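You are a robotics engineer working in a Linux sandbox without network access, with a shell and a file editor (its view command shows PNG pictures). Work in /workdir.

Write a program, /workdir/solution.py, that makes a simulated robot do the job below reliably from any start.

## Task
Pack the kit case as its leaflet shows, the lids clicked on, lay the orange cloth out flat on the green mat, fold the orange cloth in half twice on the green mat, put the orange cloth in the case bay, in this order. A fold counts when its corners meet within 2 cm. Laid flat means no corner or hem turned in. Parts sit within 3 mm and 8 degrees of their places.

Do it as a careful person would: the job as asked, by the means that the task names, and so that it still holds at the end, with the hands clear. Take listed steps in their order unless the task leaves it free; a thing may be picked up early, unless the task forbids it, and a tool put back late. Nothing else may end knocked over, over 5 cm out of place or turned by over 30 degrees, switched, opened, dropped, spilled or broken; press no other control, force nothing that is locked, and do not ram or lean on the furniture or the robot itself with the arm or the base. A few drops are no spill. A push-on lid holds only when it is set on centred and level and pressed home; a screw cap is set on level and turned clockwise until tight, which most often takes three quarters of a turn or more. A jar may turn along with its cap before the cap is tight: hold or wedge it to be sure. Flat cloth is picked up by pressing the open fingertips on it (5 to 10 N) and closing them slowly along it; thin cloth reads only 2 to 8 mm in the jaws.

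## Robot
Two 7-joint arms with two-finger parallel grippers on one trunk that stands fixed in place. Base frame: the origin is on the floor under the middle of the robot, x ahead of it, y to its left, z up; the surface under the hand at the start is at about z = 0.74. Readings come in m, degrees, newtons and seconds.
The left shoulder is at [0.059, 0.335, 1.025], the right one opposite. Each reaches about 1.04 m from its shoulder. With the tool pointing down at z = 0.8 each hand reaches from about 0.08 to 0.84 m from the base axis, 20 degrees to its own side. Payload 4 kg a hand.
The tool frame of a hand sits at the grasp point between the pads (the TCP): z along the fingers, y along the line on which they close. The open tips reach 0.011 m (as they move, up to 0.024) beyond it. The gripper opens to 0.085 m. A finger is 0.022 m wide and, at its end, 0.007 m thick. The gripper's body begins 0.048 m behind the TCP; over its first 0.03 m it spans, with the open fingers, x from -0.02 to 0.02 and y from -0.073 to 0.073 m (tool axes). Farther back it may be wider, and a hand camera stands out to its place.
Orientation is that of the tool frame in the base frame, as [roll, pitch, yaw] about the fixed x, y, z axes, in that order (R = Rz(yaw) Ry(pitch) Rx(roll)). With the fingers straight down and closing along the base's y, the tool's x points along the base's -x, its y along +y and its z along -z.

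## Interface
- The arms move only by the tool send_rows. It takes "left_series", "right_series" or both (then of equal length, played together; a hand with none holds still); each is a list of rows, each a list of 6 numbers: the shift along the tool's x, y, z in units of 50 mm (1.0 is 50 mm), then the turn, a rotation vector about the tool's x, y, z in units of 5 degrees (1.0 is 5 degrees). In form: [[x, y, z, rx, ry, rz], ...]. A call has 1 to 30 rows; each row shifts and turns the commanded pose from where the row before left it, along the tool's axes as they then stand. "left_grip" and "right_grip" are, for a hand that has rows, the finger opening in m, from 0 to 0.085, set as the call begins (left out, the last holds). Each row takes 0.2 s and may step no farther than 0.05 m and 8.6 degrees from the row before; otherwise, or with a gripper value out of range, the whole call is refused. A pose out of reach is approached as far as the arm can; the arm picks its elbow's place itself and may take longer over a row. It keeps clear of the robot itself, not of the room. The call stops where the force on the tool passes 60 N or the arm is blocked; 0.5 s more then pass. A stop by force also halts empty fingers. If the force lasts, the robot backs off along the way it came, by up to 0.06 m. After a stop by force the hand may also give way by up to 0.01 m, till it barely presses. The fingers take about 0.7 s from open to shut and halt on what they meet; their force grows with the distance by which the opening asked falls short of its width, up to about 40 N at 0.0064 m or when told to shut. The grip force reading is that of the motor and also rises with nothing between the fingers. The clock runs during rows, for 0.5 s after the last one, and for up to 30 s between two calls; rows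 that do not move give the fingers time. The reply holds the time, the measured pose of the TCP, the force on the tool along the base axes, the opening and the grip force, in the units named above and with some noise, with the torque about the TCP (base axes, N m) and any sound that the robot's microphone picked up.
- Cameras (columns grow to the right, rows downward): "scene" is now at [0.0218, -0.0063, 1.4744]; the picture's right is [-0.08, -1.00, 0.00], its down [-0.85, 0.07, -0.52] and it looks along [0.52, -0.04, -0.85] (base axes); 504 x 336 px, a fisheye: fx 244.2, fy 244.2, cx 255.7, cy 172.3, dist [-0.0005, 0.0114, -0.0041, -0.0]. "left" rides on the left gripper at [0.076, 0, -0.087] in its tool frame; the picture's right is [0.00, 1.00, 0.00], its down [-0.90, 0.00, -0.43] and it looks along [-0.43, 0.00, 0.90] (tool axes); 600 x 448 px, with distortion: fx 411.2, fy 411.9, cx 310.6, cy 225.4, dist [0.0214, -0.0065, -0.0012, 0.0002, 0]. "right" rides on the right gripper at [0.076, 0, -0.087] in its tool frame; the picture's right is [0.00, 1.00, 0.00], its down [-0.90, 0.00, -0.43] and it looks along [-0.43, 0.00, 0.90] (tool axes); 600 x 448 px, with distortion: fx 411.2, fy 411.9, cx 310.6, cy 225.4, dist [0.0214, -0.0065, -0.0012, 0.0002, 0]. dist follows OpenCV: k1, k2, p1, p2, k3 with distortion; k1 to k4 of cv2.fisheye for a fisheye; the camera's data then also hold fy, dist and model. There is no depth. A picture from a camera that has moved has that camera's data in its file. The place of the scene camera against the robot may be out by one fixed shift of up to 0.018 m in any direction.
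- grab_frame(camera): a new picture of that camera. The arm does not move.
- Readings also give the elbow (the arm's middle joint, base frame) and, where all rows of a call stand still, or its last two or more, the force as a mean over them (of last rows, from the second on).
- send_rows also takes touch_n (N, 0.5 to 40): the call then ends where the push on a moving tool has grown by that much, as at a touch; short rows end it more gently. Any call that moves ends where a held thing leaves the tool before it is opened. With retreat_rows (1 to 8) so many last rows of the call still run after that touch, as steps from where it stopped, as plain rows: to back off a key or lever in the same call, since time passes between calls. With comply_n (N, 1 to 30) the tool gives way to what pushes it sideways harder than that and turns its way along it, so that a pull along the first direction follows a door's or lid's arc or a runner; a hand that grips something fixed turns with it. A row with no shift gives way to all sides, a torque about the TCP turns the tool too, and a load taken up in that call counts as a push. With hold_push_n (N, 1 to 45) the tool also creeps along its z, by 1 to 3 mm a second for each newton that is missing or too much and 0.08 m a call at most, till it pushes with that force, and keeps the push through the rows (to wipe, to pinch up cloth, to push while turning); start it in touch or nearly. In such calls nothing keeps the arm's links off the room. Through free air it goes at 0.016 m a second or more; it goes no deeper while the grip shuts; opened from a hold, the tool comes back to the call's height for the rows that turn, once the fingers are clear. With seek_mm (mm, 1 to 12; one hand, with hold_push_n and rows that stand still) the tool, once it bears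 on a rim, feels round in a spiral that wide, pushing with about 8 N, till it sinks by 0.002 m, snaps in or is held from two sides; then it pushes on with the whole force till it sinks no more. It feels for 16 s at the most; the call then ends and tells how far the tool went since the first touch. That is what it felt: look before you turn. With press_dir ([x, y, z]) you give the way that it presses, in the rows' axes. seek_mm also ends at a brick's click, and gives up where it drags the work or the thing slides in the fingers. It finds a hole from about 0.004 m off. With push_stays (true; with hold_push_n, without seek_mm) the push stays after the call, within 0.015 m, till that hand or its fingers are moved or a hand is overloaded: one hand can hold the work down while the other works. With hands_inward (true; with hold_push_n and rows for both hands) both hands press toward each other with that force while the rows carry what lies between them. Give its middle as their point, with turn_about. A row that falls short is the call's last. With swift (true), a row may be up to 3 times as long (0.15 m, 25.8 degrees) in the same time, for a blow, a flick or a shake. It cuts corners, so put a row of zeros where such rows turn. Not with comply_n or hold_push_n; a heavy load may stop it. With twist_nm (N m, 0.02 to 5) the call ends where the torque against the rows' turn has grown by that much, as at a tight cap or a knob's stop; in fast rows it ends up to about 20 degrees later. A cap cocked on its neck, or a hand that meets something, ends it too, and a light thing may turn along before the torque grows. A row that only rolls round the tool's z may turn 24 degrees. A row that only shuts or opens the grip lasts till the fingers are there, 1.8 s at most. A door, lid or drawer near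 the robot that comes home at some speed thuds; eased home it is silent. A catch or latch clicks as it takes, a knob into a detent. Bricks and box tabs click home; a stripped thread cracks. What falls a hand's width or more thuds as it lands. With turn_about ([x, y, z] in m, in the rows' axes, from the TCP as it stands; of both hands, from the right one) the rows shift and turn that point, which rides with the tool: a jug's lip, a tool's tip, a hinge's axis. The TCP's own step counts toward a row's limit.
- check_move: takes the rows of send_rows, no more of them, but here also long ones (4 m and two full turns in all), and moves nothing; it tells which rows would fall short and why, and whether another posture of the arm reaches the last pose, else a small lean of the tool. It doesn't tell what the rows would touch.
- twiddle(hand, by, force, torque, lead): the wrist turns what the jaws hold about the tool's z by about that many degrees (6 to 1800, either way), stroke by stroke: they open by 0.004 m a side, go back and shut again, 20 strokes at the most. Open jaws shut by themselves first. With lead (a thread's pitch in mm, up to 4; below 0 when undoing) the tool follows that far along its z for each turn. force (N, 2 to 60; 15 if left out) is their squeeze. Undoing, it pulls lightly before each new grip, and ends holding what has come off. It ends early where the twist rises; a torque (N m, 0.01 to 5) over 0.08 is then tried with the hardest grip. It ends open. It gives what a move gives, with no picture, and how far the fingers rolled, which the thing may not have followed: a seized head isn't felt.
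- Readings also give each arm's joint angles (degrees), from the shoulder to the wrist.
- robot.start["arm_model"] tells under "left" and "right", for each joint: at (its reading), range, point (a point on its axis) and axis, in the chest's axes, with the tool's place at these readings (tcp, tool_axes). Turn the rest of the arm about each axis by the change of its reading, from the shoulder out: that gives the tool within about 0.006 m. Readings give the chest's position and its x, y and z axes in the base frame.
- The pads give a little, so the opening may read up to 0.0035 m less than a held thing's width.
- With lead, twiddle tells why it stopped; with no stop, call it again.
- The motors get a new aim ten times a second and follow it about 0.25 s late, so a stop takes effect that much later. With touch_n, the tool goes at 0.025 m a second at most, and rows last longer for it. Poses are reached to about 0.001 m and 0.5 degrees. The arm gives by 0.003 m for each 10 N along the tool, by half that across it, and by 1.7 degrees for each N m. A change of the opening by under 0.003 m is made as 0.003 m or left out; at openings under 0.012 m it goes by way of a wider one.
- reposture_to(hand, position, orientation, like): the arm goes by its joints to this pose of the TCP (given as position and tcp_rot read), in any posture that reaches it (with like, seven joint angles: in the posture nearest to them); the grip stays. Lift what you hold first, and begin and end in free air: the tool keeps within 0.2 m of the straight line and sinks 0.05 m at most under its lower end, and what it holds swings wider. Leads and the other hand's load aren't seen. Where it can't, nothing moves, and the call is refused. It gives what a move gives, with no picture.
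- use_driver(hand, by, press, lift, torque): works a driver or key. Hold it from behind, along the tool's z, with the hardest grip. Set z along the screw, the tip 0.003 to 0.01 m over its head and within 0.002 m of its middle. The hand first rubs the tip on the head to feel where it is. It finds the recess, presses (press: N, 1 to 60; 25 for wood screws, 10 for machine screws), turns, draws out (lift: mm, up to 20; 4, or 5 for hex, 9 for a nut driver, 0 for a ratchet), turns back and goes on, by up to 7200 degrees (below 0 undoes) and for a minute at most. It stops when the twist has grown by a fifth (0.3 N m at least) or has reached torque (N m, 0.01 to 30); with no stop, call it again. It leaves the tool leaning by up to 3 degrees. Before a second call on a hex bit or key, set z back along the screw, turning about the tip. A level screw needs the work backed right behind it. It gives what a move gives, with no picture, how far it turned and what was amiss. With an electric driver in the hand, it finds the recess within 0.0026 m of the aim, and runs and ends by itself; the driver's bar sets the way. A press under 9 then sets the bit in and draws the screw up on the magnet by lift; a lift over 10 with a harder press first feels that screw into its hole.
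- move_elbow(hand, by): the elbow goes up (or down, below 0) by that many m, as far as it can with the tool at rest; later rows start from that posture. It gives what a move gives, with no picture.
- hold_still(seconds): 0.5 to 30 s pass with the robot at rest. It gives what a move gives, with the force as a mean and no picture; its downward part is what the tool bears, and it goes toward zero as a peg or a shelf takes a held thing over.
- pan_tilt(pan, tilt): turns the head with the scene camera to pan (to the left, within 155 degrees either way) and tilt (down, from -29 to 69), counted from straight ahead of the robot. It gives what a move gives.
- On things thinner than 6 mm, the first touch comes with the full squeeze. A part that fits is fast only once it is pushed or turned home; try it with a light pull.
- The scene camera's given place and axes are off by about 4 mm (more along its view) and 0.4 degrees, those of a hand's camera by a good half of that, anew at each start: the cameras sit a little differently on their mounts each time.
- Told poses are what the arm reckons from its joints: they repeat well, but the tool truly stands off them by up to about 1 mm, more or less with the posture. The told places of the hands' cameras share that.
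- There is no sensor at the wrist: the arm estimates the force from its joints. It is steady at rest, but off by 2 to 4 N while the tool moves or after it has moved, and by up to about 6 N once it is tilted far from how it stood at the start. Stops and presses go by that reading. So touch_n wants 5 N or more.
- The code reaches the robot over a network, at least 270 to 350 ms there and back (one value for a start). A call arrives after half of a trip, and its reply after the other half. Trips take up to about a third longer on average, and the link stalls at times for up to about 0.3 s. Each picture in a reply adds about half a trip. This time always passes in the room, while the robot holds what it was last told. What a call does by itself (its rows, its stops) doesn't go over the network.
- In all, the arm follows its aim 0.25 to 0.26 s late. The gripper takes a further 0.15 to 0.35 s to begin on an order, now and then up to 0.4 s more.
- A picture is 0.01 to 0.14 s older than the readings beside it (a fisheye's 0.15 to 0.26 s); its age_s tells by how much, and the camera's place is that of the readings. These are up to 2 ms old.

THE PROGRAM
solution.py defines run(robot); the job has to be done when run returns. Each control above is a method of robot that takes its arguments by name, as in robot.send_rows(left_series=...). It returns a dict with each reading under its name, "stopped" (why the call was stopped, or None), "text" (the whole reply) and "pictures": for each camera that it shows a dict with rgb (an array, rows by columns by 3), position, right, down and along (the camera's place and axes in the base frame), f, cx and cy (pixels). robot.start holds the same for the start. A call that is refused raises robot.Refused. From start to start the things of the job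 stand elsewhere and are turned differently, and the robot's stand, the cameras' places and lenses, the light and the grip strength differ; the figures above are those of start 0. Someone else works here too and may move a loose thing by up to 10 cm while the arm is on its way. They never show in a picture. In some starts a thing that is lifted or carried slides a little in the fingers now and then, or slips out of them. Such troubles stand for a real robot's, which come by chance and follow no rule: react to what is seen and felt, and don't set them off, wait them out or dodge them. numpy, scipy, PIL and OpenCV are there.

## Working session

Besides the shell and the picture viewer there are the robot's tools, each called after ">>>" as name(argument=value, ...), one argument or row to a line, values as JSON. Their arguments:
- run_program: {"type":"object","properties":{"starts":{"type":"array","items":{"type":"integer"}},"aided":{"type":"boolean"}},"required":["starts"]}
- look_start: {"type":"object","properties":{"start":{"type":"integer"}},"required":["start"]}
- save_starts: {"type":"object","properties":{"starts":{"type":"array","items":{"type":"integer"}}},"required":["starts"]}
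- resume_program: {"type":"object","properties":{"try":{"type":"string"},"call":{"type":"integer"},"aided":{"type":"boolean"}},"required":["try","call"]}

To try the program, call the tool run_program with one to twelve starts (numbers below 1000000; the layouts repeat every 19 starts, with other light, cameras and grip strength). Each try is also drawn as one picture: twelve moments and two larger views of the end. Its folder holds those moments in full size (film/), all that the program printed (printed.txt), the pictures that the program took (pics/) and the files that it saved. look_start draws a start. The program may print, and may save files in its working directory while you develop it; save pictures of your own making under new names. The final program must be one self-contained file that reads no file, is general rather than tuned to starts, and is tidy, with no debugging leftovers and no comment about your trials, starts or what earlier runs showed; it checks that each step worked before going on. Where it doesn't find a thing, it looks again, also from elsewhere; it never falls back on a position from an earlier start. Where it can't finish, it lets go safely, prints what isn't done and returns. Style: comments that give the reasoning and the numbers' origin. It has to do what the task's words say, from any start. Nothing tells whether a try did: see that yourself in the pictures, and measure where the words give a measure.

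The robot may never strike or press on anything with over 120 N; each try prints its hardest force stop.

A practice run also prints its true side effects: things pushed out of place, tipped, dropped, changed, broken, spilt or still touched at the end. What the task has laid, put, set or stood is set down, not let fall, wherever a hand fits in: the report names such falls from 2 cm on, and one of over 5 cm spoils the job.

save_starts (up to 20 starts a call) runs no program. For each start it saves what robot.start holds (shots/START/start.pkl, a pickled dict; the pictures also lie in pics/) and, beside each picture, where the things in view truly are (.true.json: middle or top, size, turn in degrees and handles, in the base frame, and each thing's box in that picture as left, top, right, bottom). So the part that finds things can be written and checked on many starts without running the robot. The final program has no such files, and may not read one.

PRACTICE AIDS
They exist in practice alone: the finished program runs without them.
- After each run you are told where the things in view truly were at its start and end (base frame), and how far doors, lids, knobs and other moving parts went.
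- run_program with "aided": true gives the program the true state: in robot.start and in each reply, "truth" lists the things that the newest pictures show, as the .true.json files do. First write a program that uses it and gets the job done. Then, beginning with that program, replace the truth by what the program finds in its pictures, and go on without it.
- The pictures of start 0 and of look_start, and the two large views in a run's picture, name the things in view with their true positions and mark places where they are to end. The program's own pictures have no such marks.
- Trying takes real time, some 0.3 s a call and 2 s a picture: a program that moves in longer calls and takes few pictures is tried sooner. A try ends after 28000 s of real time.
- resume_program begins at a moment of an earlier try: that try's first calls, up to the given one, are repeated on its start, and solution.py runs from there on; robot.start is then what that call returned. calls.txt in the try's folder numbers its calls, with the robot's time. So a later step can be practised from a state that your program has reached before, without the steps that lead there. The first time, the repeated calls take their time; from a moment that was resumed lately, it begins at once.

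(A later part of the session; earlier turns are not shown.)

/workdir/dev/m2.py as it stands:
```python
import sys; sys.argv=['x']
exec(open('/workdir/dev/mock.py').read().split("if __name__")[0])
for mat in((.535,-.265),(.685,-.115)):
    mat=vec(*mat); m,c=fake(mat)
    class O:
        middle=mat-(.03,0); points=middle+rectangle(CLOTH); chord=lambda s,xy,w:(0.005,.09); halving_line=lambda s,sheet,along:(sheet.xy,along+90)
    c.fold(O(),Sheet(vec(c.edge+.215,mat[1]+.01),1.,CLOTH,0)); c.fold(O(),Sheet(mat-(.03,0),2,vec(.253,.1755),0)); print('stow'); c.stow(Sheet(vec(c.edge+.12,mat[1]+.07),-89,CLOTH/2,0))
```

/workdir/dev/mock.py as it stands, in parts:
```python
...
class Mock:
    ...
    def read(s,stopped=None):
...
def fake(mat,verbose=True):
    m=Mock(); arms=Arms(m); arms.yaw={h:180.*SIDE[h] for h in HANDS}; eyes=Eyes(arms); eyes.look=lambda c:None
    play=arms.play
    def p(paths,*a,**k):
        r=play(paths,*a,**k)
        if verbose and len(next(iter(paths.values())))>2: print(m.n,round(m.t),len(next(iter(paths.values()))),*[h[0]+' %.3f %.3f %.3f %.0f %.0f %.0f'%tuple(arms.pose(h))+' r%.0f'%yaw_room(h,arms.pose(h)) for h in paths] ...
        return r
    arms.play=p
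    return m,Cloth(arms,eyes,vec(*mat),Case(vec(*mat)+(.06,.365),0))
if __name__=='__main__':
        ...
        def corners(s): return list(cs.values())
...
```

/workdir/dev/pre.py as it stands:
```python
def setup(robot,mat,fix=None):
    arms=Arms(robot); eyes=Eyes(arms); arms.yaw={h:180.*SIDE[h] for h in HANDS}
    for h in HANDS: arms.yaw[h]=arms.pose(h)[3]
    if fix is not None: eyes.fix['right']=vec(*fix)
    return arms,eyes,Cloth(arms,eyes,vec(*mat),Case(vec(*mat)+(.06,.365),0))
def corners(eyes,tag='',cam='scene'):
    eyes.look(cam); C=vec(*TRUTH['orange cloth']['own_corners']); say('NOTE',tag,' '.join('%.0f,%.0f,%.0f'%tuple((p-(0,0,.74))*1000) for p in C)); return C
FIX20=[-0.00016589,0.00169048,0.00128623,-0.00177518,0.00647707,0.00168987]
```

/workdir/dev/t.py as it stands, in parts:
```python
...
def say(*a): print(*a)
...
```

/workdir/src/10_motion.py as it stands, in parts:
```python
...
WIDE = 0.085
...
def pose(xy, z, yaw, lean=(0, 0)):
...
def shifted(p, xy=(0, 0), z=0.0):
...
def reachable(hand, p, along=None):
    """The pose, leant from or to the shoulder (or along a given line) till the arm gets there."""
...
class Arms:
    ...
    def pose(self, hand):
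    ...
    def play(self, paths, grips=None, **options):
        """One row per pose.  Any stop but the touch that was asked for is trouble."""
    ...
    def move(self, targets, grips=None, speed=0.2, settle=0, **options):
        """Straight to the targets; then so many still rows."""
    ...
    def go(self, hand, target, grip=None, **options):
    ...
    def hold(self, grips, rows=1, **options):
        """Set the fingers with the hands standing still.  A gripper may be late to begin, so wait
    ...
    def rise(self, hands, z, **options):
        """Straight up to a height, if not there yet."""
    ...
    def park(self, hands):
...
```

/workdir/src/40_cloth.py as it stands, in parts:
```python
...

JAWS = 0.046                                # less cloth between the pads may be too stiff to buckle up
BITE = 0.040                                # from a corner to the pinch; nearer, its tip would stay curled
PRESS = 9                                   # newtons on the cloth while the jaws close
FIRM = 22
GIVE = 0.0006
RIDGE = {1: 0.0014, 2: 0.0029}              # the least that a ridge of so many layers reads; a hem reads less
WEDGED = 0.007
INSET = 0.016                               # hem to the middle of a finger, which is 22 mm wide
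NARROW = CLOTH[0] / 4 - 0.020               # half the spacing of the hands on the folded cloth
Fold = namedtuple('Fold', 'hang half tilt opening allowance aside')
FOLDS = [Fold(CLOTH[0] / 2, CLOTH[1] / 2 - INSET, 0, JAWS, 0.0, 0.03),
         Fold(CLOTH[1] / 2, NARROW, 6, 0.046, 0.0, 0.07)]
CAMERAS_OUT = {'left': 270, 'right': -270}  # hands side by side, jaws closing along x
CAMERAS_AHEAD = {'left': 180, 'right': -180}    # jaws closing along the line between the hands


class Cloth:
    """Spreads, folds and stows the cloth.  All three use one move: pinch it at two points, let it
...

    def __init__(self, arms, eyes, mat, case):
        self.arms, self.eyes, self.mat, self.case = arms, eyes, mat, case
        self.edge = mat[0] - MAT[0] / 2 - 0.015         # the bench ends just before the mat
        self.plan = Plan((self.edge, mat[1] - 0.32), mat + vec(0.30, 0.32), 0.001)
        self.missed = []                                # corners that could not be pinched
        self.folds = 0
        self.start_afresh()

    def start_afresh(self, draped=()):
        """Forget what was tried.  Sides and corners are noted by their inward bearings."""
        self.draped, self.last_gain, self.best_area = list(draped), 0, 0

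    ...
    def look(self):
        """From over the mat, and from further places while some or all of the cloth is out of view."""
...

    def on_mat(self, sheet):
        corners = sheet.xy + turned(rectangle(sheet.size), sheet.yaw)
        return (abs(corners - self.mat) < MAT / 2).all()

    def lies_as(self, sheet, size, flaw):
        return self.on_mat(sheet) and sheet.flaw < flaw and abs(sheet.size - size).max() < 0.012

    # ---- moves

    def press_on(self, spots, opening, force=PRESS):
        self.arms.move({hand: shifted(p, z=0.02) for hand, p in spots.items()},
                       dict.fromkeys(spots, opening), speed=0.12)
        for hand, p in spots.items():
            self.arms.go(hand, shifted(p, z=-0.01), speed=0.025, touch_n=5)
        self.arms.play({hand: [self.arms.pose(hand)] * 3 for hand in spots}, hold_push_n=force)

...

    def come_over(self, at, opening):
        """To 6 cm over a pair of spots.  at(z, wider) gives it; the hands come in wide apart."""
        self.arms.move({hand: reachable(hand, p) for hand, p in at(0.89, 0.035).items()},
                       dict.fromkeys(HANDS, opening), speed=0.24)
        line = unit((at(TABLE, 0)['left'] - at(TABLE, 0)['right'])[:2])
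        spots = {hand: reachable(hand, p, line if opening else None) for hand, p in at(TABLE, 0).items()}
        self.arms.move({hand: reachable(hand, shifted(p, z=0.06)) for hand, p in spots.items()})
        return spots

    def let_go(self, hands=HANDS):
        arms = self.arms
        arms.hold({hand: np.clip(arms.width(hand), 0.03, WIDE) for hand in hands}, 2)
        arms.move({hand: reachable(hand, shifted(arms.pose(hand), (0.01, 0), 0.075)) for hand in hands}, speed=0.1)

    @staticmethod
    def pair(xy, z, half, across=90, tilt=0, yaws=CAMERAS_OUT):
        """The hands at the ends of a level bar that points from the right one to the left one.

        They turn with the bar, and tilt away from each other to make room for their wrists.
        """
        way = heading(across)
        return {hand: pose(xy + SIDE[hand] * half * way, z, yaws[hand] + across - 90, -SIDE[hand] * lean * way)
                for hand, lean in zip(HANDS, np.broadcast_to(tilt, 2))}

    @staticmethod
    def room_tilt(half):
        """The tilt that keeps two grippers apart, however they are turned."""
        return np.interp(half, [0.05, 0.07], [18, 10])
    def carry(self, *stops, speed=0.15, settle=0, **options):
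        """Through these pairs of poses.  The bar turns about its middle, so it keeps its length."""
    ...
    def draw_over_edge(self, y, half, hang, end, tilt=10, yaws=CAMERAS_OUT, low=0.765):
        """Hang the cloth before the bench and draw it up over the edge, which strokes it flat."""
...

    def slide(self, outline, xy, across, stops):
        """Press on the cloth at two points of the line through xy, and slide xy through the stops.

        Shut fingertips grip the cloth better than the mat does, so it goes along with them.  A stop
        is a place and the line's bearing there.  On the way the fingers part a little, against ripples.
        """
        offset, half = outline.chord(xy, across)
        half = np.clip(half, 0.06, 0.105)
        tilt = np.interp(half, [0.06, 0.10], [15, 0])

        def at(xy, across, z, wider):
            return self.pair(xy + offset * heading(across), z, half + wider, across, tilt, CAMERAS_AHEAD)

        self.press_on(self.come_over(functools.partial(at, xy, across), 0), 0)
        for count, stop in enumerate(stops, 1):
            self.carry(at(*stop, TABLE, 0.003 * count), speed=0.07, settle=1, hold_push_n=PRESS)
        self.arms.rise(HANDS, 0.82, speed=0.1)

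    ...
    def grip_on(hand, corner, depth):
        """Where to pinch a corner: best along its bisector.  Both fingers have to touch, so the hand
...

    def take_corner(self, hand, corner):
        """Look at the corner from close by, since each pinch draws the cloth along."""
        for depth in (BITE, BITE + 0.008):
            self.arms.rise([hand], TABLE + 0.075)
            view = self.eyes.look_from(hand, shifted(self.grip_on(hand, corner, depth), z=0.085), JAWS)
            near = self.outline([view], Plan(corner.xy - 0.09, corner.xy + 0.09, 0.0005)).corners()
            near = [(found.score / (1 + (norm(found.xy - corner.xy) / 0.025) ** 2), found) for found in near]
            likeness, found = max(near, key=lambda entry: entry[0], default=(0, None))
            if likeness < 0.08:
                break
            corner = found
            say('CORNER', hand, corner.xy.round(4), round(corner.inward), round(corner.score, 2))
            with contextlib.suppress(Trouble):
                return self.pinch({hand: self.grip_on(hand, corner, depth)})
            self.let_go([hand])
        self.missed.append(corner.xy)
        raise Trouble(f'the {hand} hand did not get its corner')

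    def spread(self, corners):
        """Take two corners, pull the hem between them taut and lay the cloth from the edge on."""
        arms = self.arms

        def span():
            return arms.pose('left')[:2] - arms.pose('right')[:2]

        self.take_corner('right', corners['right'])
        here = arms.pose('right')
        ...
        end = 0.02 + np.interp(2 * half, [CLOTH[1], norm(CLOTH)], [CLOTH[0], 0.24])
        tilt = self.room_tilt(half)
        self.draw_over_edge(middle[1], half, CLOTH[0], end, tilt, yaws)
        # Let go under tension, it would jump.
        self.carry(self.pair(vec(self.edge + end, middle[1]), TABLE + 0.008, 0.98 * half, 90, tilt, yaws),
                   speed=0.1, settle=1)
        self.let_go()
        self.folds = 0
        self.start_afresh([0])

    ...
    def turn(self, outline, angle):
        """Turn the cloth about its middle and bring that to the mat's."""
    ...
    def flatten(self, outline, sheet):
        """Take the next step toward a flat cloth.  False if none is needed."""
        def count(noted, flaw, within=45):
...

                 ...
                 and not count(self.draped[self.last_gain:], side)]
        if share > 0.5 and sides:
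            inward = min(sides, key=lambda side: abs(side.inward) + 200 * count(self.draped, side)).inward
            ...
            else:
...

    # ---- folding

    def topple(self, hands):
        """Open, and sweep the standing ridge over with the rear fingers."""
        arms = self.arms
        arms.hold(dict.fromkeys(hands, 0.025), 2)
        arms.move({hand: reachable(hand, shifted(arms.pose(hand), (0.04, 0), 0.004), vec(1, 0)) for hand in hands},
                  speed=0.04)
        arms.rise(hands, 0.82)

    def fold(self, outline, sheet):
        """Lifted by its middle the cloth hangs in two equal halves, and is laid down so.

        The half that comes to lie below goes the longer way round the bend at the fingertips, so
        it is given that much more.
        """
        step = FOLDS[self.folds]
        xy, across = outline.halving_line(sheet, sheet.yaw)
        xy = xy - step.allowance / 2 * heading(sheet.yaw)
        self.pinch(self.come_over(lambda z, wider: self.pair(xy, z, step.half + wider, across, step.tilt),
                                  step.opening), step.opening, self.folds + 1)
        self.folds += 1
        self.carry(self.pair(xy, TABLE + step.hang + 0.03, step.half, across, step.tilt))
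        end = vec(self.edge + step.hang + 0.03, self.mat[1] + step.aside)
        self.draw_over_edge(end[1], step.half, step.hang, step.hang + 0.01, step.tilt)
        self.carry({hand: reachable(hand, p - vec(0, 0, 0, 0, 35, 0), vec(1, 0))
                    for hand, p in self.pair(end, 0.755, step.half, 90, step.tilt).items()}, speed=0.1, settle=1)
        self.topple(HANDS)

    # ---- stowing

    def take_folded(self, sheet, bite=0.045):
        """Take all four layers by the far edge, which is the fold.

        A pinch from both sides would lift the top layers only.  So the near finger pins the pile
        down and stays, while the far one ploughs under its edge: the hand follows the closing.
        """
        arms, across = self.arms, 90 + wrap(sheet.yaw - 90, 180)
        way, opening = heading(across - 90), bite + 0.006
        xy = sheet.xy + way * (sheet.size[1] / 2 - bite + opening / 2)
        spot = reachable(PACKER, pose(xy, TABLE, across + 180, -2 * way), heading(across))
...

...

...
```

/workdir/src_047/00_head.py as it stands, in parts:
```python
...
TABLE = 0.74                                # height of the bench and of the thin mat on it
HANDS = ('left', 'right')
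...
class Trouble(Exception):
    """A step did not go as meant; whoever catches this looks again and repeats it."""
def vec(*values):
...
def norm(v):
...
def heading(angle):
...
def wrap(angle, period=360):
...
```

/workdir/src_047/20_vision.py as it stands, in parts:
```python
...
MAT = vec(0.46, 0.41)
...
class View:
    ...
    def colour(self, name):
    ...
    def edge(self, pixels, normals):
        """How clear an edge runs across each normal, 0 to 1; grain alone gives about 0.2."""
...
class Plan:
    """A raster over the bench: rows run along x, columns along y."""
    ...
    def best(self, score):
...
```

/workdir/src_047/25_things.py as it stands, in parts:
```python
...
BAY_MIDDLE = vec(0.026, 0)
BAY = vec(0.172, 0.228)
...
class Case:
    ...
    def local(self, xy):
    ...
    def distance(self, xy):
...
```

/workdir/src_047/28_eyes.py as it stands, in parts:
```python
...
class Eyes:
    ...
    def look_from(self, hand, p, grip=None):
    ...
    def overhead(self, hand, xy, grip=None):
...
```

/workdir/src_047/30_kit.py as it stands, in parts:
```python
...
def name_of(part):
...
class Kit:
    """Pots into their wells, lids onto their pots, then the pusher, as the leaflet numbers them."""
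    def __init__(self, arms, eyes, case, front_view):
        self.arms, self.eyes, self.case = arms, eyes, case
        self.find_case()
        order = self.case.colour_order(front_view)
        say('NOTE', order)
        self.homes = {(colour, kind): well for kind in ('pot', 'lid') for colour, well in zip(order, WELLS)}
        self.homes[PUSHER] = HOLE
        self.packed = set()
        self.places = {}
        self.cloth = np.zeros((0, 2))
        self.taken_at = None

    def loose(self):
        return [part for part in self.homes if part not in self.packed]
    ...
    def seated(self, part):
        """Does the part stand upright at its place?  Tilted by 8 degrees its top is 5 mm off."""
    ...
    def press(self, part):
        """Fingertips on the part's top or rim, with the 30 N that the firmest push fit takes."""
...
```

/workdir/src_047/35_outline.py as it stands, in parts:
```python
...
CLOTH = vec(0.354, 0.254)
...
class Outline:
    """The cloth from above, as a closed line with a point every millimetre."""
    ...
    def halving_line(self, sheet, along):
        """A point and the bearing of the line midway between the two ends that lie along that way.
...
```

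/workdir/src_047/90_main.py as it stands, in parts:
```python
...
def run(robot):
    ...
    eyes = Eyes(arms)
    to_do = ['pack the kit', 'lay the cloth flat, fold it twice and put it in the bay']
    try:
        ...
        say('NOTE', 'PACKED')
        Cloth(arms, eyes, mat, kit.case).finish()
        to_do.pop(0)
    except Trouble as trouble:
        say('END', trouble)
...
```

View /workdir/v/a.png

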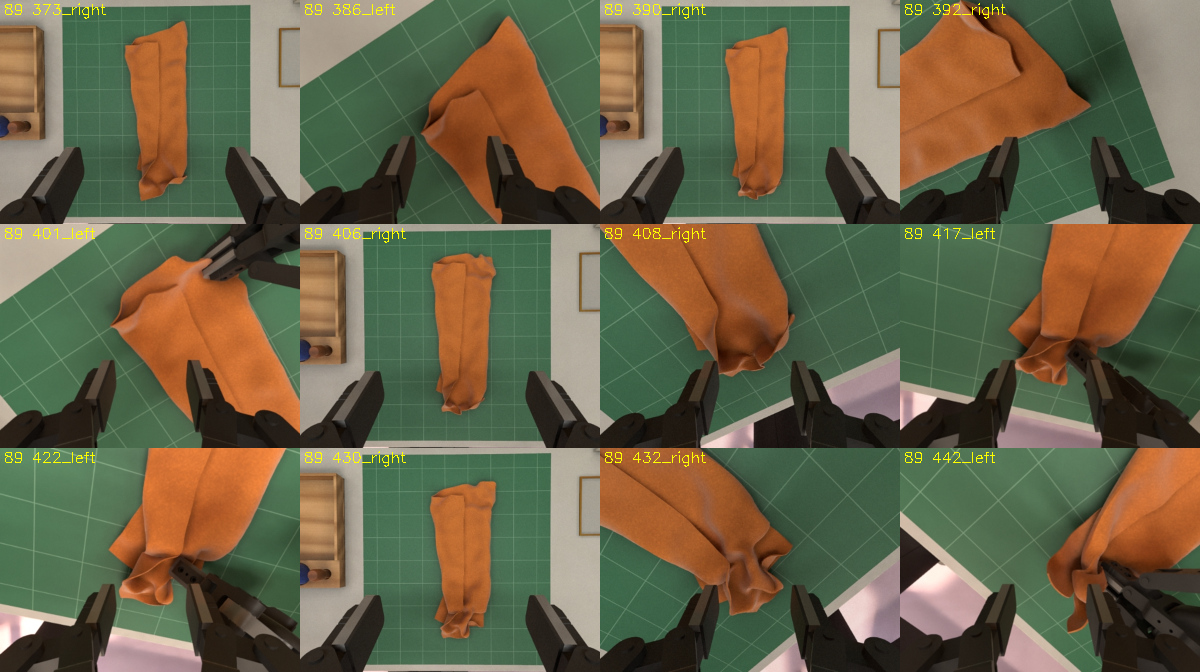

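```bash
cd /workdir; cp -r src src_057; python - <<'EOF'
import re
p='src/40_cloth.py'; s=open(p).read()
def rep(a,b):
    global s
    assert s.count(a)==1,(s.count(a),a)
    s=s.replace(a,b)
def between(a,b,new):
    global s
    i=s.index(a); j=s.index(b,i) if b else len(s)
    s=s[:i]+new+s[j:]
between("JAWS = 0.046","CAMERAS_OUT =",'''JAWS = 0.046                                # less cloth between the pads may be too stiff to buckle up
BITE = 0.040                                # from a corner to the pinch; nearer, its tip would stay curled
PRESS = 9                                   # newtons on the cloth while the jaws close
FIRM = 22                                   # the same on two layers: friction has to buckle the lower too
GIVE = 0.0006                               # metres that the hand must rise to shed a newton of that push
# What the jaws read on a ridge of so many layers.  A bare hem reads less, a ridge that is jammed
# crosswise reads more.
RIDGE = {1: (0.0014, 0.02), 2: (0.0029, 0.007)}
INSET = 0.016                               # hem to the middle of a finger, which is 22 mm wide
NARROW = CLOTH[0] / 4 - 0.020               # half the spacing of the hands on the folded cloth
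# size: of the cloth after the fold.  hang: the length of each half.  half, tilt: of the pair of
# hands.  aside: how far toward the case it is laid.
Fold = namedtuple('Fold', 'size hang half tilt aside')
FOLDS = [Fold(vec(CLOTH[1], CLOTH[0] / 2), CLOTH[0] / 2, CLOTH[1] / 2 - INSET, 0, 0.03),
         Fold(CLOTH / 2, CLOTH[1] / 2, NARROW, 6, 0.07)]
''')
between("    def __init__(self, arms, eyes, mat, case):","    def start_afresh",'''    def __init__(self, arms, eyes, mat, kit):
        self.arms, self.eyes, self.mat, self.kit = arms, eyes, mat, kit
        self.edge = mat[0] - MAT[0] / 2 - 0.015         # the bench ends just before the mat
        self.plan = Plan((self.edge, mat[1] - 0.32), mat + vec(0.30, 0.32), 0.001)
        self.missed = []                                # corners that could not be pinched
        self.folds = 0
        self.doubts = 0                                 # grips on the folded cloth given up in a row
        self.off_mat = False
        self.start_afresh()

    @property
    def case(self):
        return self.kit.case

''')
between("    def lies_as","    # ---- moves",'''    @staticmethod
    def neat(sheet, size):
        """Halves that miss each other by 2 cm add 1 cm to the size, and the outline reads 2 mm large."""
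        return sheet.flaw < 0.015 and abs(sheet.size - 0.002 - size).max() < 0.008

''')
between("    def press_on","    def come_over",'''    def press_on(self, spots, opening, force=PRESS, clear=0.02):
        self.arms.move({hand: shifted(p, z=clear) for hand, p in spots.items()},
                       dict.fromkeys(spots, opening), speed=0.12)
        for hand, p in spots.items():
            self.arms.go(hand, shifted(p, z=-0.01), speed=0.025, touch_n=5)
        self.keep_pressing(spots, force)

    def keep_pressing(self, hands, force=PRESS):
        self.arms.play({hand: [self.arms.pose(hand)] * 3 for hand in hands}, hold_push_n=force)

    def lift_and_shut(self, hands, height, speed):
        self.arms.move({hand: shifted(self.arms.pose(hand), z=height) for hand in hands},
                       dict.fromkeys(hands, 0), speed=speed)

    def holds(self, hands, layers=1):
        return all(RIDGE[layers][0] < self.arms.width(hand) < RIDGE[layers][1] for hand in hands)

    def check_hold(self, hands):
        if not self.holds(hands):
            raise Trouble('the cloth is not in the jaws')

    def squeeze(self, hands, force):
        """Shut on a ridge of two layers, rising till the fingers no longer drag on the bench.

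        Whether both layers are in it.  The reading leaves some doubt, so a third grip is trusted.
        """
        self.lift_and_shut(hands, GIVE * force + 0.005, 0.015)
        self.arms.hold(dict.fromkeys(hands, 0), 2)
        say('GRIP', [self.arms.width(hand) for hand in hands])
        good = self.holds(hands, 2 if self.doubts < 2 else 1)
        self.doubts = 0 if good else self.doubts + 1
        return good

    def pinch(self, spots, layers=1):
        """Press on the cloth and close along it.  The slow closing leaves the grip loose, so the
        last of it is a plain one.  A bad pinch is opened under pressure, which smooths it out.
        """
        arms, force = self.arms, PRESS if layers == 1 else FIRM
        self.press_on(spots, JAWS, force)
        arms.hold(dict.fromkeys(spots, 0.009), 2, hold_push_n=force)
        if layers == 1:
            arms.hold(dict.fromkeys(spots, 0), 2)
            say('GRIP', [arms.width(hand) for hand in spots])
        if not (self.holds(spots) if layers == 1 else self.squeeze(spots, force)):
            self.keep_pressing(spots)
            arms.hold(dict.fromkeys(spots, JAWS + 0.004), 3, hold_push_n=PRESS)
            raise Trouble('the pinch did not take the cloth rightly')
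        self.lift_and_shut(spots, 0.015, 0.05)
        self.check_hold(spots)

''')
between("    @staticmethod\n    def slope","    def slide",'''    def draw_over_edge(self, y, half, hang, end, tilt, yaws=CAMERAS_OUT, back=0):
        """Hang the cloth before the bench and draw it up over the edge, which strokes it flat.

        The fingers may point back by so many degrees.  Gives the pair of poses at x past the edge.
        """
        def at(x, z, half=half):
            pair = self.pair(vec(self.edge + x, y), z, half, 90, tilt, yaws)
            return {hand: reachable(hand, p - vec(0, 0, 0, 0, back, 0), vec(1, 0) if back else None)
                    for hand, p in pair.items()}

        self.check_hold(HANDS)
        self.carry(at(-0.04, TABLE + hang + 0.015))
        self.carry(at(-0.04, min(TABLE + hang / 3 + 0.015, 0.85)), at(0.035, 0.778), speed=0.14)
        self.carry(at(end - 0.015, 0.765), speed=0.12)
        return at

''')
between("    def take_corner","    def spread",'''    def take_corner(self, hand, corner):
        """Look at the corner from close by, since each pinch draws the cloth along."""
        for depth in (BITE, BITE + 0.008):
            self.arms.rise([hand], TABLE + 0.075)
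            view = self.eyes.look_from(hand, shifted(self.grip_on(hand, corner, depth), z=0.085), JAWS)
            near = self.outline([view], Plan(corner.xy - 0.09, corner.xy + 0.09, 0.0005))
            # A corner half hidden by a finger is not made out; then the nearest hem will do.
            hem = corner._replace(xy=near.points[np.argmin(norm(near.points - corner.xy))], score=0.08)
            found = max([hem, *near.corners()],
                        key=lambda found: found.score / (1 + (norm(found.xy - corner.xy) / 0.025) ** 2))
            if norm(found.xy - corner.xy) > 0.07:
                break
            corner = found
            say('CORNER', hand, corner.xy.round(4), round(corner.inward), round(corner.score, 2))
            with contextlib.suppress(Trouble):
                return self.pinch({hand: self.grip_on(hand, corner, depth)})
            self.let_go([hand])
        self.missed.append(corner.xy)
        raise Trouble(f'the {hand} hand did not get its corner')

''')
rep('''        tilt = self.room_tilt(half)
        self.draw_over_edge(middle[1], half, CLOTH[0], end, tilt, yaws)
        # Let go under tension, it would jump.
        self.carry(self.pair(vec(self.edge + end, middle[1]), TABLE + 0.008, 0.98 * half, 90, tilt, yaws),
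                   speed=0.1, settle=1)
        self.let_go()
        self.folds = 0
''','''        at = self.draw_over_edge(middle[1], half, CLOTH[0], end, self.room_tilt(half), yaws)
        # Let go under tension, it would jump.
        self.carry(at(end, TABLE + 0.008, 0.98 * half), speed=0.1, settle=1)
        self.let_go()
''')
rep("if share > 0.5 and sides:","if share > 0.54 and sides:")
between("    # ---- folding",None,'''    # ---- folding

    def topple(self, sweep=0.04, rise=0.004):
        """Open, and sweep the standing ridge over with the rear fingers."""
        arms = self.arms
        arms.hold(dict.fromkeys(HANDS, 0.025), 2)
        arms.move({hand: reachable(hand, shifted(arms.pose(hand), (sweep, 0), rise), vec(1, 0)) for hand in HANDS},
                  speed=0.04)
        arms.rise(HANDS, 0.82)

    def fold(self, outline, sheet):
        """Lifted by its middle the cloth hangs in two equal halves, and is laid down so.

        The lower half goes the longer way round the bend at the fingertips and comes short by
        that.  Fingers that point back along the cloth make the bend, and so the loss, smaller.
        """
        step = FOLDS[self.folds]
        xy, across = outline.halving_line(sheet, sheet.yaw)
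        self.pinch(self.come_over(lambda z, wider: self.pair(xy, z, step.half + wider, across, step.tilt), JAWS),
                   self.folds + 1)
        self.folds += 1
        self.carry(self.pair(xy, TABLE + step.hang + 0.03, step.half, across, step.tilt))
        end = step.hang + 0.03
        at = self.draw_over_edge(self.mat[1] + step.aside, step.half, step.hang, end, step.tilt, back=35)
        self.carry(at(end, 0.755), speed=0.08, settle=1)
        self.topple()

    # ---- stowing

    def take_folded(self, sheet):
        """Take all four layers by the far edge, which is the fold.

        A pinch from both sides would lift the top layers only.  So the near fingers pin the pile
        down and stay, while the far ones plough under its edge: the hands follow the closing.
        """
        arms, across = self.arms, 90 + wrap(sheet.yaw - 90, 180)
        bite = BITE + 0.005 * self.doubts
        way, opening = heading(across - 90), bite + 0.006
        xy = sheet.xy + way * (sheet.size[1] / 2 - bite + opening / 2)

        def at(z, wider):
            return {hand: p - vec(0, 0, 0, 0, *2 * way)
                    for hand, p in self.pair(xy, z, NARROW + wider, across, 6).items()}

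        self.press_on(self.come_over(at, opening), opening)
        for width in np.linspace(opening, 0, 6)[1:]:
            arms.play({hand: [shifted(arms.pose(hand), -way * opening / 10)] for hand in HANDS},
                      dict.fromkeys(HANDS, width))
        arms.hold(dict.fromkeys(HANDS, 0), 2)
        if not self.squeeze(HANDS, PRESS):
            self.topple(bite + 0.01)
            raise Trouble('the fingers did not get under all layers')
        self.carry(self.pair(xy - way * opening / 2, 0.90, NARROW, across, 6))
        return bite

    def stow(self, sheet):
        """Draw the folded cloth in over the lids.  Only its hem brushes them, which sets it trailing."""
        def at(x, z):
            return self.pair(self.case.at(vec(x, 0.003)), z, NARROW, 90 + self.case.yaw, 6)

        self.arms.park(['right'])
        self.kit.find_case()
        bite = self.take_folded(sheet)
        self.off_mat = True
        self.carry(at(-0.145, 0.90))
        self.check_hold(HANDS)
        self.carry(at(-0.135, 0.862), at(-0.085, 0.858), at(-0.05, 0.835), at(-0.02, 0.81), speed=0.1)
        self.carry(at(0.015, 0.78), at(BAY_MIDDLE[0] + CLOTH[1] / 4 - bite, 0.757), speed=0.06, settle=1)
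        self.topple(0.025, 0.012)
        self.arms.park(['right'])

    def by_the_case(self):
        """The outline of the cloth on the case, whose wood has its hue but only half its saturation."""
        self.arms.park(['right'])
        view = self.eyes.overhead('left', self.case.xy, WIDE)
        mask = cv2.morphologyEx(view.colour('cloth') * (view.saturation > 0.6), cv2.MORPH_OPEN, np.ones((5, 5)))
        return Outline([view], [mask], Plan(self.case.xy - 0.3, self.case.xy + 0.25, 0.001), TABLE + 0.015)

    def stowed(self, outline):
        sheet = outline.sheet()
        say('BAY', sheet.size.round(4), round(sheet.flaw, 4), (abs(self.case.local(outline.points) - BAY_MIDDLE) - BAY / 2).max(0).round(4))
        return ((abs(self.case.local(outline.points) - BAY_MIDDLE) < BAY / 2 + 0.003).all()
                and self.neat(sheet, CLOTH / 2))

    def fetch(self, outline):
        """Bring it back to the mat, by a spot that is well inside it and 5 cm clear of the woodwork."""
        xy = outline.plan.xy
        free = (abs(self.case.local(xy) - BAY_MIDDLE) < BAY / 2 - 0.05).all(-1) | (self.case.distance(xy) > 0.05)
        spot, depth = outline.plan.best(free * cv2.distanceTransform(outline.mask, cv2.DIST_L2, 3))
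        if not depth:
            raise Trouble('the cloth lies where the fingers do not fit')
        grip = reachable('left', pose(spot, TABLE, 270 + self.case.yaw), heading(self.case.yaw + 90))
        self.arms.go('left', shifted(grip, z=0.1), JAWS)
        self.pinch({'left': grip})
        self.put_down()

    def put_down(self):
        """Whatever hangs in a hand is laid on the mat before the fingers open."""
        arms = self.arms
        holding = [hand for hand in HANDS if 0.0005 < arms.width(hand) < 0.015]
        if any(arms.pose(hand)[2] > 0.785 or self.case.distance(arms.pose(hand)[:2]) < 0.1 for hand in holding):
            half = np.clip(norm(arms.pose('left')[:2] - arms.pose('right')[:2]) / 2,
                           0.05, 0.2 if len(holding) == 2 else 0.08)
            yaws, tilt = {hand: arms.pose(hand)[3] for hand in HANDS}, self.room_tilt(half)
            arms.rise(HANDS, 1.05)
            self.carry(self.pair(self.mat - vec(0.12, 0), 1.05, half, 90, tilt, yaws),
                       self.pair(self.mat + vec(0.10, 0), 0.76, half, 90, tilt, yaws))
        self.let_go()

    # ---- all of it

    def step(self):
        """Look, and do what comes after what is seen; a step that failed is thereby repeated.

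        True once the cloth lies in the bay.
        """
        if self.off_mat:
            self.off_mat = False
            outline = self.by_the_case()
            if self.folds == 2 and self.stowed(outline):
                return True
            if self.case.distance(outline.middle) < 0.1:
                say('STEP', 'fetch')
                self.fetch(outline)
        self.off_mat = True
        outline = self.look()
        self.off_mat = False
        sheet = outline.sheet()
        say('SHEET', round(outline.area / CLOTH.prod(), 3), sheet.xy.round(4), round(sheet.yaw, 1), sheet.size.round(4), round(sheet.flaw, 4))
        if self.folds and not (self.on_mat(sheet) and self.neat(sheet, FOLDS[self.folds - 1].size)):
            say('STEP', 'redo')
            self.folds = self.doubts = 0
            self.start_afresh([0])
        if self.folds == 2:
            self.stow(sheet)
        elif self.folds and abs(sheet.yaw) > 20:
            # Clockwise, which brings the loose corners to the hand that stands upright over the bay.
            self.turn(outline, -(sheet.yaw % 180) if abs(sheet.yaw) > 70 else -sheet.yaw)
        elif self.folds or not self.flatten(outline, sheet):
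            self.fold(outline, sheet)
        return False

    def finish(self):
        """A round takes some 15 steps, so there is room for doing it all over twice."""
        for _ in range(50):
            try:
                if self.step():
                    return
            except Trouble as trouble:
                say('TROUBLE', trouble)
                self.put_down()
        raise Trouble('the cloth does not come right')

''')
open(p,'w').write(s)
p='src/30_kit.py'; s=open(p).read()
rep('''        self.find_case()


''' if s.endswith('        self.find_case()\n\n\n') and s.count('        self.find_case()\n\n\n')==1 else '@@','''        self.find_case()

    def recheck(self):
        """The cloth has brushed over the lids and the pusher; what it has tilted is pressed back."""
        self.find_case()
        for part in self.homes:
            if part[1] != 'pot' and not (self.seated(part) or self.press(part) and self.seated(part)):
                raise Trouble(f'the {name_of(part)} no longer sits right')


''')
open(p,'w').write(s)
p='src/90_main.py'; s=open(p).read()
rep("""    to_do = ['pack the kit', 'lay the cloth flat, fold it twice and put it in the bay']""","""    to_do = ['pack the kit', 'lay the cloth flat, fold it twice and put it in the bay',
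             'make sure that the parts still sit right']""")
rep("""        Cloth(arms, eyes, mat, kit.case).finish()
        to_do.pop(0)
""","""        Cloth(arms, eyes, mat, kit).finish()
        to_do.pop(0)
        kit.recheck()
        to_do.pop(0)
""")
open(p,'w').write(s)
EOF
sed -i 's/Cloth(arms,eyes,vec(\*mat),Case(vec(\*mat)+(.06,.365),0))/Cloth(arms,eyes,vec(*mat),FakeKit(Case(vec(*mat)+(.06,.365),0)))/' dev/pre.py dev/mock.py
cat >> dev/pre.py <<'EOF'
class FakeKit:
    def __init__(s,case): s.case=case
    def find_case(s): pass
def realkit(c):
    c.arms.park(['right']); c.kit=Kit(c.arms,c.eyes,c.case,c.eyes.look('scene')); return c.kit
EOF
sed -i '1a class FakeKit:\n    def __init__(s,case): s.case=case\n    def find_case(s): pass' dev/mock.py
cat >> dev/m2.py <<'EOF'
    print('fetch'); m.w={h:.085 for h in HANDS}; c.arms.park(HANDS); O.plan=Plan(c.case.xy-.2,c.case.xy+.2,.002); O.mask=(norm(O.plan.xy-c.case.xy)<.06).astype(np.uint8); c.fetch(O())
EOF
cat dev/t.py; python dev/m2.py
```

```text
import glob,json,pickle,sys,os
_src=''.join(open(f).read() for f in sorted(glob.glob('/workdir/src/*.py')))
exec(compile(_src,'src','exec'))
sys.path.insert(0,'/workdir/dev')
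from vw import load
from mont import mont
np.set_printoptions(precision=4,suppress=True,linewidth=200)
CAMAX=np.array([[0,1,0],[-.9023,0,-.4311],[-.4311,0,.9023]]).T
def say(*a): print(*a)
def V(f,fix=np.zeros(6),w=.085):
    c=load(f); v=View(c,fix); v.file=f
    if 'scene' not in f:
        u,_,vt=np.linalg.svd(CAMAX); ca=u@vt
        axes=v.told[1]@ca.T; tcp=v.told[0]-axes@vec(.076,0,-.087); v.hide_fingers(tcp,axes,w); v.tcp=tcp; v.tool=axes
    return v
def pics(run,cam=''): return sorted(glob.glob(f'/workdir/runs/{run}/pics/*{cam}.png'))
def bgr(v): return v.rgb[...,::-1].copy()

import re
def log(run):
    """pictures of a run with the width, truth so far"""
    out=[];w={'l':.085,'r':.085};T={};pose_={}
    for l in open(f'/workdir/runs/{run}/log.txt'):
        t=l.split()
        if len(t)>12 and t[1] in'lr' and 'w' in t: w[t[1]]=float(t[t.index('w')+1]); pose_[t[1]]=vec(*map(float,t[2:8]))
        elif t and t[0]=='TRUTH':
            m=re.match(r'TRUTH (.*) (\[.*\]) tilt (\S+)',l)
            if m: T[m[1]]=vec(*eval(m[2]),float(m[3]))
        elif len(t)>3 and t[1]=='pic': out.append(dict(n=int(t[0]),cam=t[2],file=f'/workdir/runs/{run}/pics/{t[3].rstrip(".")}',w=w.get(t[2][0],0),T=dict(T),pose=pose_.get(t[2][0])))
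    return out
def runfix(run,cam='left'): return calibrate([V(e['file']) for e in log(run) if e['cam']==cam][:4])
PARTS=[(c,k) for k in('pot','lid') for c in LEAFLET_ORDER]+[('dark','pusher')]
TN=lambda p:{'pot':'%s parts pot','lid':'%s pot lid','pusher':'%s pusher'}[p[1]]%p[0]
def layout(s):
    T={}
    for f in glob.glob(f'/workdir/shots/{s%19}/**/*.true.json',recursive=True):
        d=json.load(open(f)); d=d if isinstance(d,list) else d.get('things',d)
        for t in d: T[t['name']]=vec(*t.get('centre',t.get('top',[0,0,0])),0)
    return T
_n=[0]
1 3 12 l 0.502 -0.109 0.890 271 0 0 r34 r 0.508 -0.401 0.890 -269 -0 -0 r89 
2 5 3 l 0.503 -0.144 0.800 271 0 0 r32 r 0.507 -0.366 0.800 -269 -0 -0 r85 
4 8 7 l 0.503 -0.144 0.739 271 0 0 r32 {'touch_n': 5}
5 10 7 r 0.507 -0.366 0.739 -269 -0 -0 r85 {'touch_n': 5}
6 11 3 l 0.503 -0.144 0.739 271 0 0 r32 r 0.507 -0.366 0.739 -269 -0 -0 r85 {'hold_push_n': 9}
GRIP [0.0031, 0.0031]
13 21 7 l 0.503 -0.144 0.947 271 0 0 r32 r 0.507 -0.366 0.947 -269 -0 -0 r85 
14 24 10 l 0.250 -0.124 0.932 270 -35 0 r13 r 0.250 -0.346 0.932 -270 -35 0 r83 
15 26 8 l 0.325 -0.124 0.778 270 -35 0 r20 r 0.325 -0.346 0.778 -270 -35 0 r82 
16 28 7 l 0.482 -0.124 0.765 270 -22 0 r33 r 0.482 -0.346 0.765 -270 -35 0 r81 
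17 30 3 l 0.497 -0.124 0.755 270 -18 -0 r34 r 0.497 -0.346 0.755 -270 -35 0 r81 
19 33 6 l 0.537 -0.124 0.759 270 -12 -0 r36 r 0.537 -0.346 0.759 -270 -35 0 r81 
21 36 5 l 0.501 -0.162 0.890 272 0 -6 r30 r 0.509 -0.368 0.890 -268 -0 6 r86 
22 38 3 l 0.503 -0.197 0.800 272 0 -6 r28 r 0.507 -0.333 0.800 -268 -0 6 r82 
24 41 7 l 0.503 -0.197 0.739 272 0 -6 r28 {'touch_n': 5}
25 43 7 r 0.507 -0.333 0.739 -268 -0 6 r82 {'touch_n': 5}
26 44 3 l 0.503 -0.197 0.739 272 0 -6 r28 r 0.507 -0.333 0.739 -268 -0 6 r82 {'hold_push_n': 22}
28 48 7 l 0.503 -0.197 0.757 272 0 -6 r28 r 0.507 -0.333 0.757 -268 -0 6 r82 
GRIP [0.0031, 0.0031]
34 56 5 l 0.503 -0.197 0.897 272 0 -6 r28 r 0.507 -0.333 0.897 -268 -0 6 r82 
35 59 10 l 0.250 -0.127 0.882 270 -35 -6 r12 r 0.250 -0.263 0.882 -270 -35 6 r59 
36 61 7 l 0.325 -0.127 0.778 270 -35 -6 r20 r 0.325 -0.263 0.778 -270 -35 6 r65 
37 63 5 l 0.432 -0.126 0.765 270 -35 -6 r29 r 0.432 -0.264 0.765 -270 -35 6 r69 
38 64 3 l 0.447 -0.127 0.755 270 -34 -6 r30 r 0.447 -0.263 0.755 -270 -35 6 r70 
40 67 6 l 0.487 -0.127 0.759 270 -26 -6 r33 r 0.487 -0.264 0.759 -270 -35 6 r71 
stow
43 74 16 r 0.400 -0.400 1.000 -180 0 -0 r159 
44 77 12 l 0.455 -0.091 0.890 271 -2 -6 r32 r 0.458 -0.298 0.890 -269 -2 6 r76 
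45 79 3 l 0.455 -0.126 0.800 271 -2 -6 r30 r 0.458 -0.263 0.800 -269 -2 6 r71 
47 82 6 l 0.455 -0.126 0.740 271 -2 -6 r30 {'touch_n': 5}
48 83 6 r 0.458 -0.263 0.740 -269 -2 6 r71 {'touch_n': 5}
49 85 3 l 0.455 -0.126 0.740 271 -2 -6 r30 r 0.458 -0.263 0.740 -269 -2 6 r71 {'hold_push_n': 9}
59 97 4 l 0.432 -0.126 0.750 271 -2 -6 r28 r 0.435 -0.263 0.750 -269 -2 6 r70 
GRIP [0.0031, 0.0031]
64 104 6 l 0.432 -0.126 0.900 271 0 -6 r28 r 0.435 -0.263 0.900 -269 -0 6 r70 
65 106 10 l 0.450 0.172 0.900 270 -0 -6 r57 r 0.450 0.035 0.900 -270 -0 6 r37 
66 109 10 l 0.575 0.172 0.810 270 -0 -6 r62 r 0.575 0.035 0.810 -270 -0 6 r44 
67 112 9 l 0.645 0.172 0.757 270 -0 -6 r64 r 0.645 0.035 0.757 -270 -0 6 r48 
69 115 4 l 0.670 0.171 0.769 270 -0 -6 r65 r 0.670 0.035 0.769 -270 -0 6 r49 
72 121 14 r 0.400 -0.400 1.000 -180 -0 -0 r159 
fetch
74 126 12 l 0.400 0.400 1.000 180 -0 0 r159 r 0.400 -0.400 1.000 -180 -0 -0 r159 
75 129 12 l 0.595 0.100 0.840 270 -0 0 r56 
76 130 4 l 0.595 0.100 0.760 270 -0 0 r56 
77 132 6 l 0.595 0.100 0.740 270 -0 0 r56 {'touch_n': 5}
78 134 3 l 0.595 0.100 0.740 270 -0 0 r56 {'hold_push_n': 9}
GRIP [0.0031]
85 143 8 l 0.595 0.100 1.050 270 -0 0 r56 r 0.400 -0.400 1.050 -180 -0 -0 r159 
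87 150 25 l 0.635 -0.185 0.760 270 4 -13 r38 r 0.635 -0.345 0.760 -180 0 10 r169 
89 153 4 l 0.645 -0.185 0.835 270 6 -15 r38 r 0.645 -0.345 0.835 -180 0 10 r169 
1 3 12 l 0.652 0.041 0.890 271 0 0 r53 r 0.658 -0.251 0.890 -269 -0 -0 r73 
2 5 3 l 0.653 0.006 0.800 271 0 0 r50 r 0.657 -0.216 0.800 -269 -0 -0 r70 
4 8 7 l 0.653 0.006 0.739 271 0 0 r50 {'touch_n': 5}
5 10 7 r 0.657 -0.216 0.739 -269 -0 -0 r70 {'touch_n': 5}
6 11 3 l 0.653 0.006 0.739 271 0 0 r50 r 0.657 -0.216 0.739 -269 -0 -0 r70 {'hold_push_n': 9}
GRIP [0.0031, 0.0031]
13 21 7 l 0.653 0.006 0.947 271 2 -1 r50 r 0.657 -0.216 0.947 -269 -0 -0 r70 
14 24 10 l 0.400 0.026 0.932 270 -35 -0 r38 r 0.400 -0.196 0.932 -270 -35 0 r58 
15 26 8 l 0.475 0.026 0.778 270 -35 -0 r43 r 0.475 -0.196 0.778 -270 -35 0 r62 
16 28 7 l 0.632 0.026 0.765 270 -11 -0 r52 r 0.632 -0.196 0.765 -270 -22 0 r66 
17 30 3 l 0.647 0.026 0.755 270 -9 -0 r52 r 0.647 -0.196 0.755 -270 -20 0 r67 
19 33 6 l 0.687 0.026 0.759 270 -2 -0 r54 r 0.687 -0.196 0.759 -270 -12 0 r68 
22 37 3 l 0.653 -0.047 0.800 272 0 -6 r45 r 0.657 -0.183 0.800 -268 -0 6 r68 
24 40 7 l 0.653 -0.047 0.739 272 0 -6 r45 {'touch_n': 5}
25 42 6 r 0.657 -0.183 0.740 -268 -0 6 r68 {'touch_n': 5}
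26 43 3 l 0.653 -0.047 0.739 272 0 -6 r45 r 0.657 -0.183 0.740 -268 -0 6 r68 {'hold_push_n': 22}
28 47 7 l 0.653 -0.047 0.757 272 0 -6 r45 r 0.657 -0.183 0.758 -268 -0 6 r68 
GRIP [0.0031, 0.0031]
34 55 5 l 0.653 -0.047 0.897 272 1 -6 r45 r 0.657 -0.183 0.897 -268 -0 6 r68 
35 58 10 l 0.400 0.023 0.882 270 -35 -6 r38 r 0.400 -0.114 0.882 -270 -35 6 r47 
36 60 7 l 0.475 0.024 0.778 270 -35 -6 r43 r 0.475 -0.114 0.778 -270 -35 6 r52 
37 62 5 l 0.582 0.023 0.765 270 -24 -6 r49 r 0.582 -0.114 0.765 -270 -29 6 r57 
38 63 3 l 0.597 0.023 0.755 270 -21 -6 r50 r 0.597 -0.113 0.755 -270 -27 6 r58 
40 67 6 l 0.637 0.023 0.759 270 -13 -6 r52 r 0.637 -0.113 0.759 -270 -19 6 r59 
stow
43 73 14 r 0.400 -0.400 1.000 -180 -0 0 r159 
44 76 12 l 0.605 0.059 0.890 271 -2 -6 r52 r 0.608 -0.148 0.890 -269 -2 6 r62 
45 77 3 l 0.605 0.024 0.800 271 -2 -6 r49 r 0.608 -0.113 0.800 -269 -2 6 r59 
47 81 7 l 0.605 0.024 0.739 271 -2 -6 r49 {'touch_n': 5}
48 82 7 r 0.608 -0.113 0.739 -269 -2 6 r59 {'touch_n': 5}
49 84 3 l 0.605 0.024 0.739 271 -2 -6 r49 r 0.608 -0.113 0.739 -269 -2 6 r59 {'hold_push_n': 9}
59 96 4 l 0.582 0.024 0.749 271 -2 -6 r48 r 0.585 -0.113 0.749 -269 -2 6 r58 
GRIP [0.0031, 0.0031]
64 103 6 l 0.582 0.024 0.900 271 0 -6 r48 r 0.585 -0.113 0.900 -269 -0 6 r58 
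65 106 11 l 0.600 0.321 0.900 270 -0 -6 r79 r 0.600 0.185 0.900 -270 5 11 r36 
66 109 11 l 0.725 0.321 0.810 270 -0 -6 r79 r 0.725 0.184 0.810 -270 16 19 r42 
67 112 10 l 0.795 0.322 0.757 270 4 -6 r79 r 0.795 0.185 0.757 -270 25 24 r45 
69 115 4 l 0.820 0.322 0.769 270 9 -6 r79 r 0.819 0.184 0.769 -270 30 24 r46 
72 122 19 r 0.400 -0.400 1.000 -180 0 -0 r159 
fetch
74 127 13 l 0.400 0.400 1.000 180 0 0 r159 r 0.400 -0.400 1.000 -180 0 -0 r159 
75 130 12 l 0.745 0.250 0.840 270 0 0 r73 
76 131 4 l 0.745 0.250 0.760 270 0 0 r73 
77 133 6 l 0.745 0.250 0.740 270 0 0 r73 {'touch_n': 5}
78 135 3 l 0.745 0.250 0.740 270 0 0 r73 {'hold_push_n': 9}
GRIP [0.0031]
85 144 8 l 0.745 0.250 1.050 270 12 -1 r73 r 0.400 -0.400 1.050 -180 0 -0 r159 
87 151 25 l 0.785 -0.035 0.760 270 12 -16 r53 r 0.785 -0.195 0.760 -180 3 11 r159 
89 154 4 l 0.795 -0.035 0.835 270 15 -18 r53 r 0.795 -0.195 0.835 -180 7 11 r159 
```

```bash
cd /workdir; python dev/mk.py 047_start87 'k=realkit(c); c.start_afresh([0,90,180,-90]); c.finish(); k.recheck()'
```

```text
built ['87']
```

>>> resume_program(
  try="047_start87",
  call=262,
  aided=true,
)

```text
start 87: the program crashed; ended at 1590 s after 461 calls; force stops 0; side effects: none; picture: runs/058_start87/film.png
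truly, at the start (base frame, m): red parts pot middle [0.528, 0.214, 0.761], turned 57.0 degrees; yellow parts pot middle [0.546, 0.348, 0.761], turned -93.0 degrees; blue parts pot middle [0.58, 0.284, 0.761], turned -90.0 degrees; dark pusher middle [0.566, 0.15, 0.768], turned 63.0 degrees; red pot lid middle [0.47, 0.31, 0.748], turned -169.0 degrees; yellow pot lid middle [0.526, 0.034, 0.748], turned 76.0 degrees; blue pot lid middle [0.473, 0.395, 0.748], turned -108.0 degrees; orange cloth middle [0.778, -0.089, 0.761], its own corners [[0.681, -0.073, 0.759], [0.744, -0.186, 0.742], [0.75, -0.146, 0.745], [0.816, 0.002, 0.741]], 22% lying open; green mat top [0.685, -0.115, 0.74], turned -90.0 degrees; case bay top [0.771, 0.25, 0.746], turned -90.0 degrees; kit case middle [0.745, 0.25, 0.755], turned -90.0 degrees; black lock pack middle [0.645, 0.52, 0.748], turned -86.0 degrees
truly, at the end (base frame, m): red parts pot middle [0.657, 0.335, 0.767], turned 59.0 degrees; yellow parts pot middle [0.657, 0.275, 0.767], turned -160.0 degrees; blue parts pot middle [0.657, 0.215, 0.767], turned -168.0 degrees; dark pusher middle [0.657, 0.159, 0.774], turned 12.0 degrees; red pot lid middle [0.657, 0.335, 0.79], turned -170.0 degrees; yellow pot lid middle [0.657, 0.275, 0.79], turned 75.0 degrees; blue pot lid middle [0.657, 0.215, 0.79], turned -108.0 degrees; orange cloth middle [0.714, -0.1, 0.743], its own corners [[0.842, 0.009, 0.747], [0.801, -0.206, 0.742], [0.539, -0.214, 0.741], [0.557, 0.037, 0.741]], 84% lying open; green mat top [0.685, -0.115, 0.74], turned -90.0 degrees; case bay top [0.771, 0.25, 0.746], turned -90.0 degrees; black lock pack middle [0.645, 0.52, 0.748], turned -86.0 degrees
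truly, parts that move: brown mailer right inner wall turns from 90 (shut) to 0 (open) degrees: 0 at the start, 0 to 0 on the way, 0 at the end; brown mailer right front ear turns from 90 (shut) to 0 (open) degrees: -0 at the start, -0 to -0 on the way, -0 at the end
time
```

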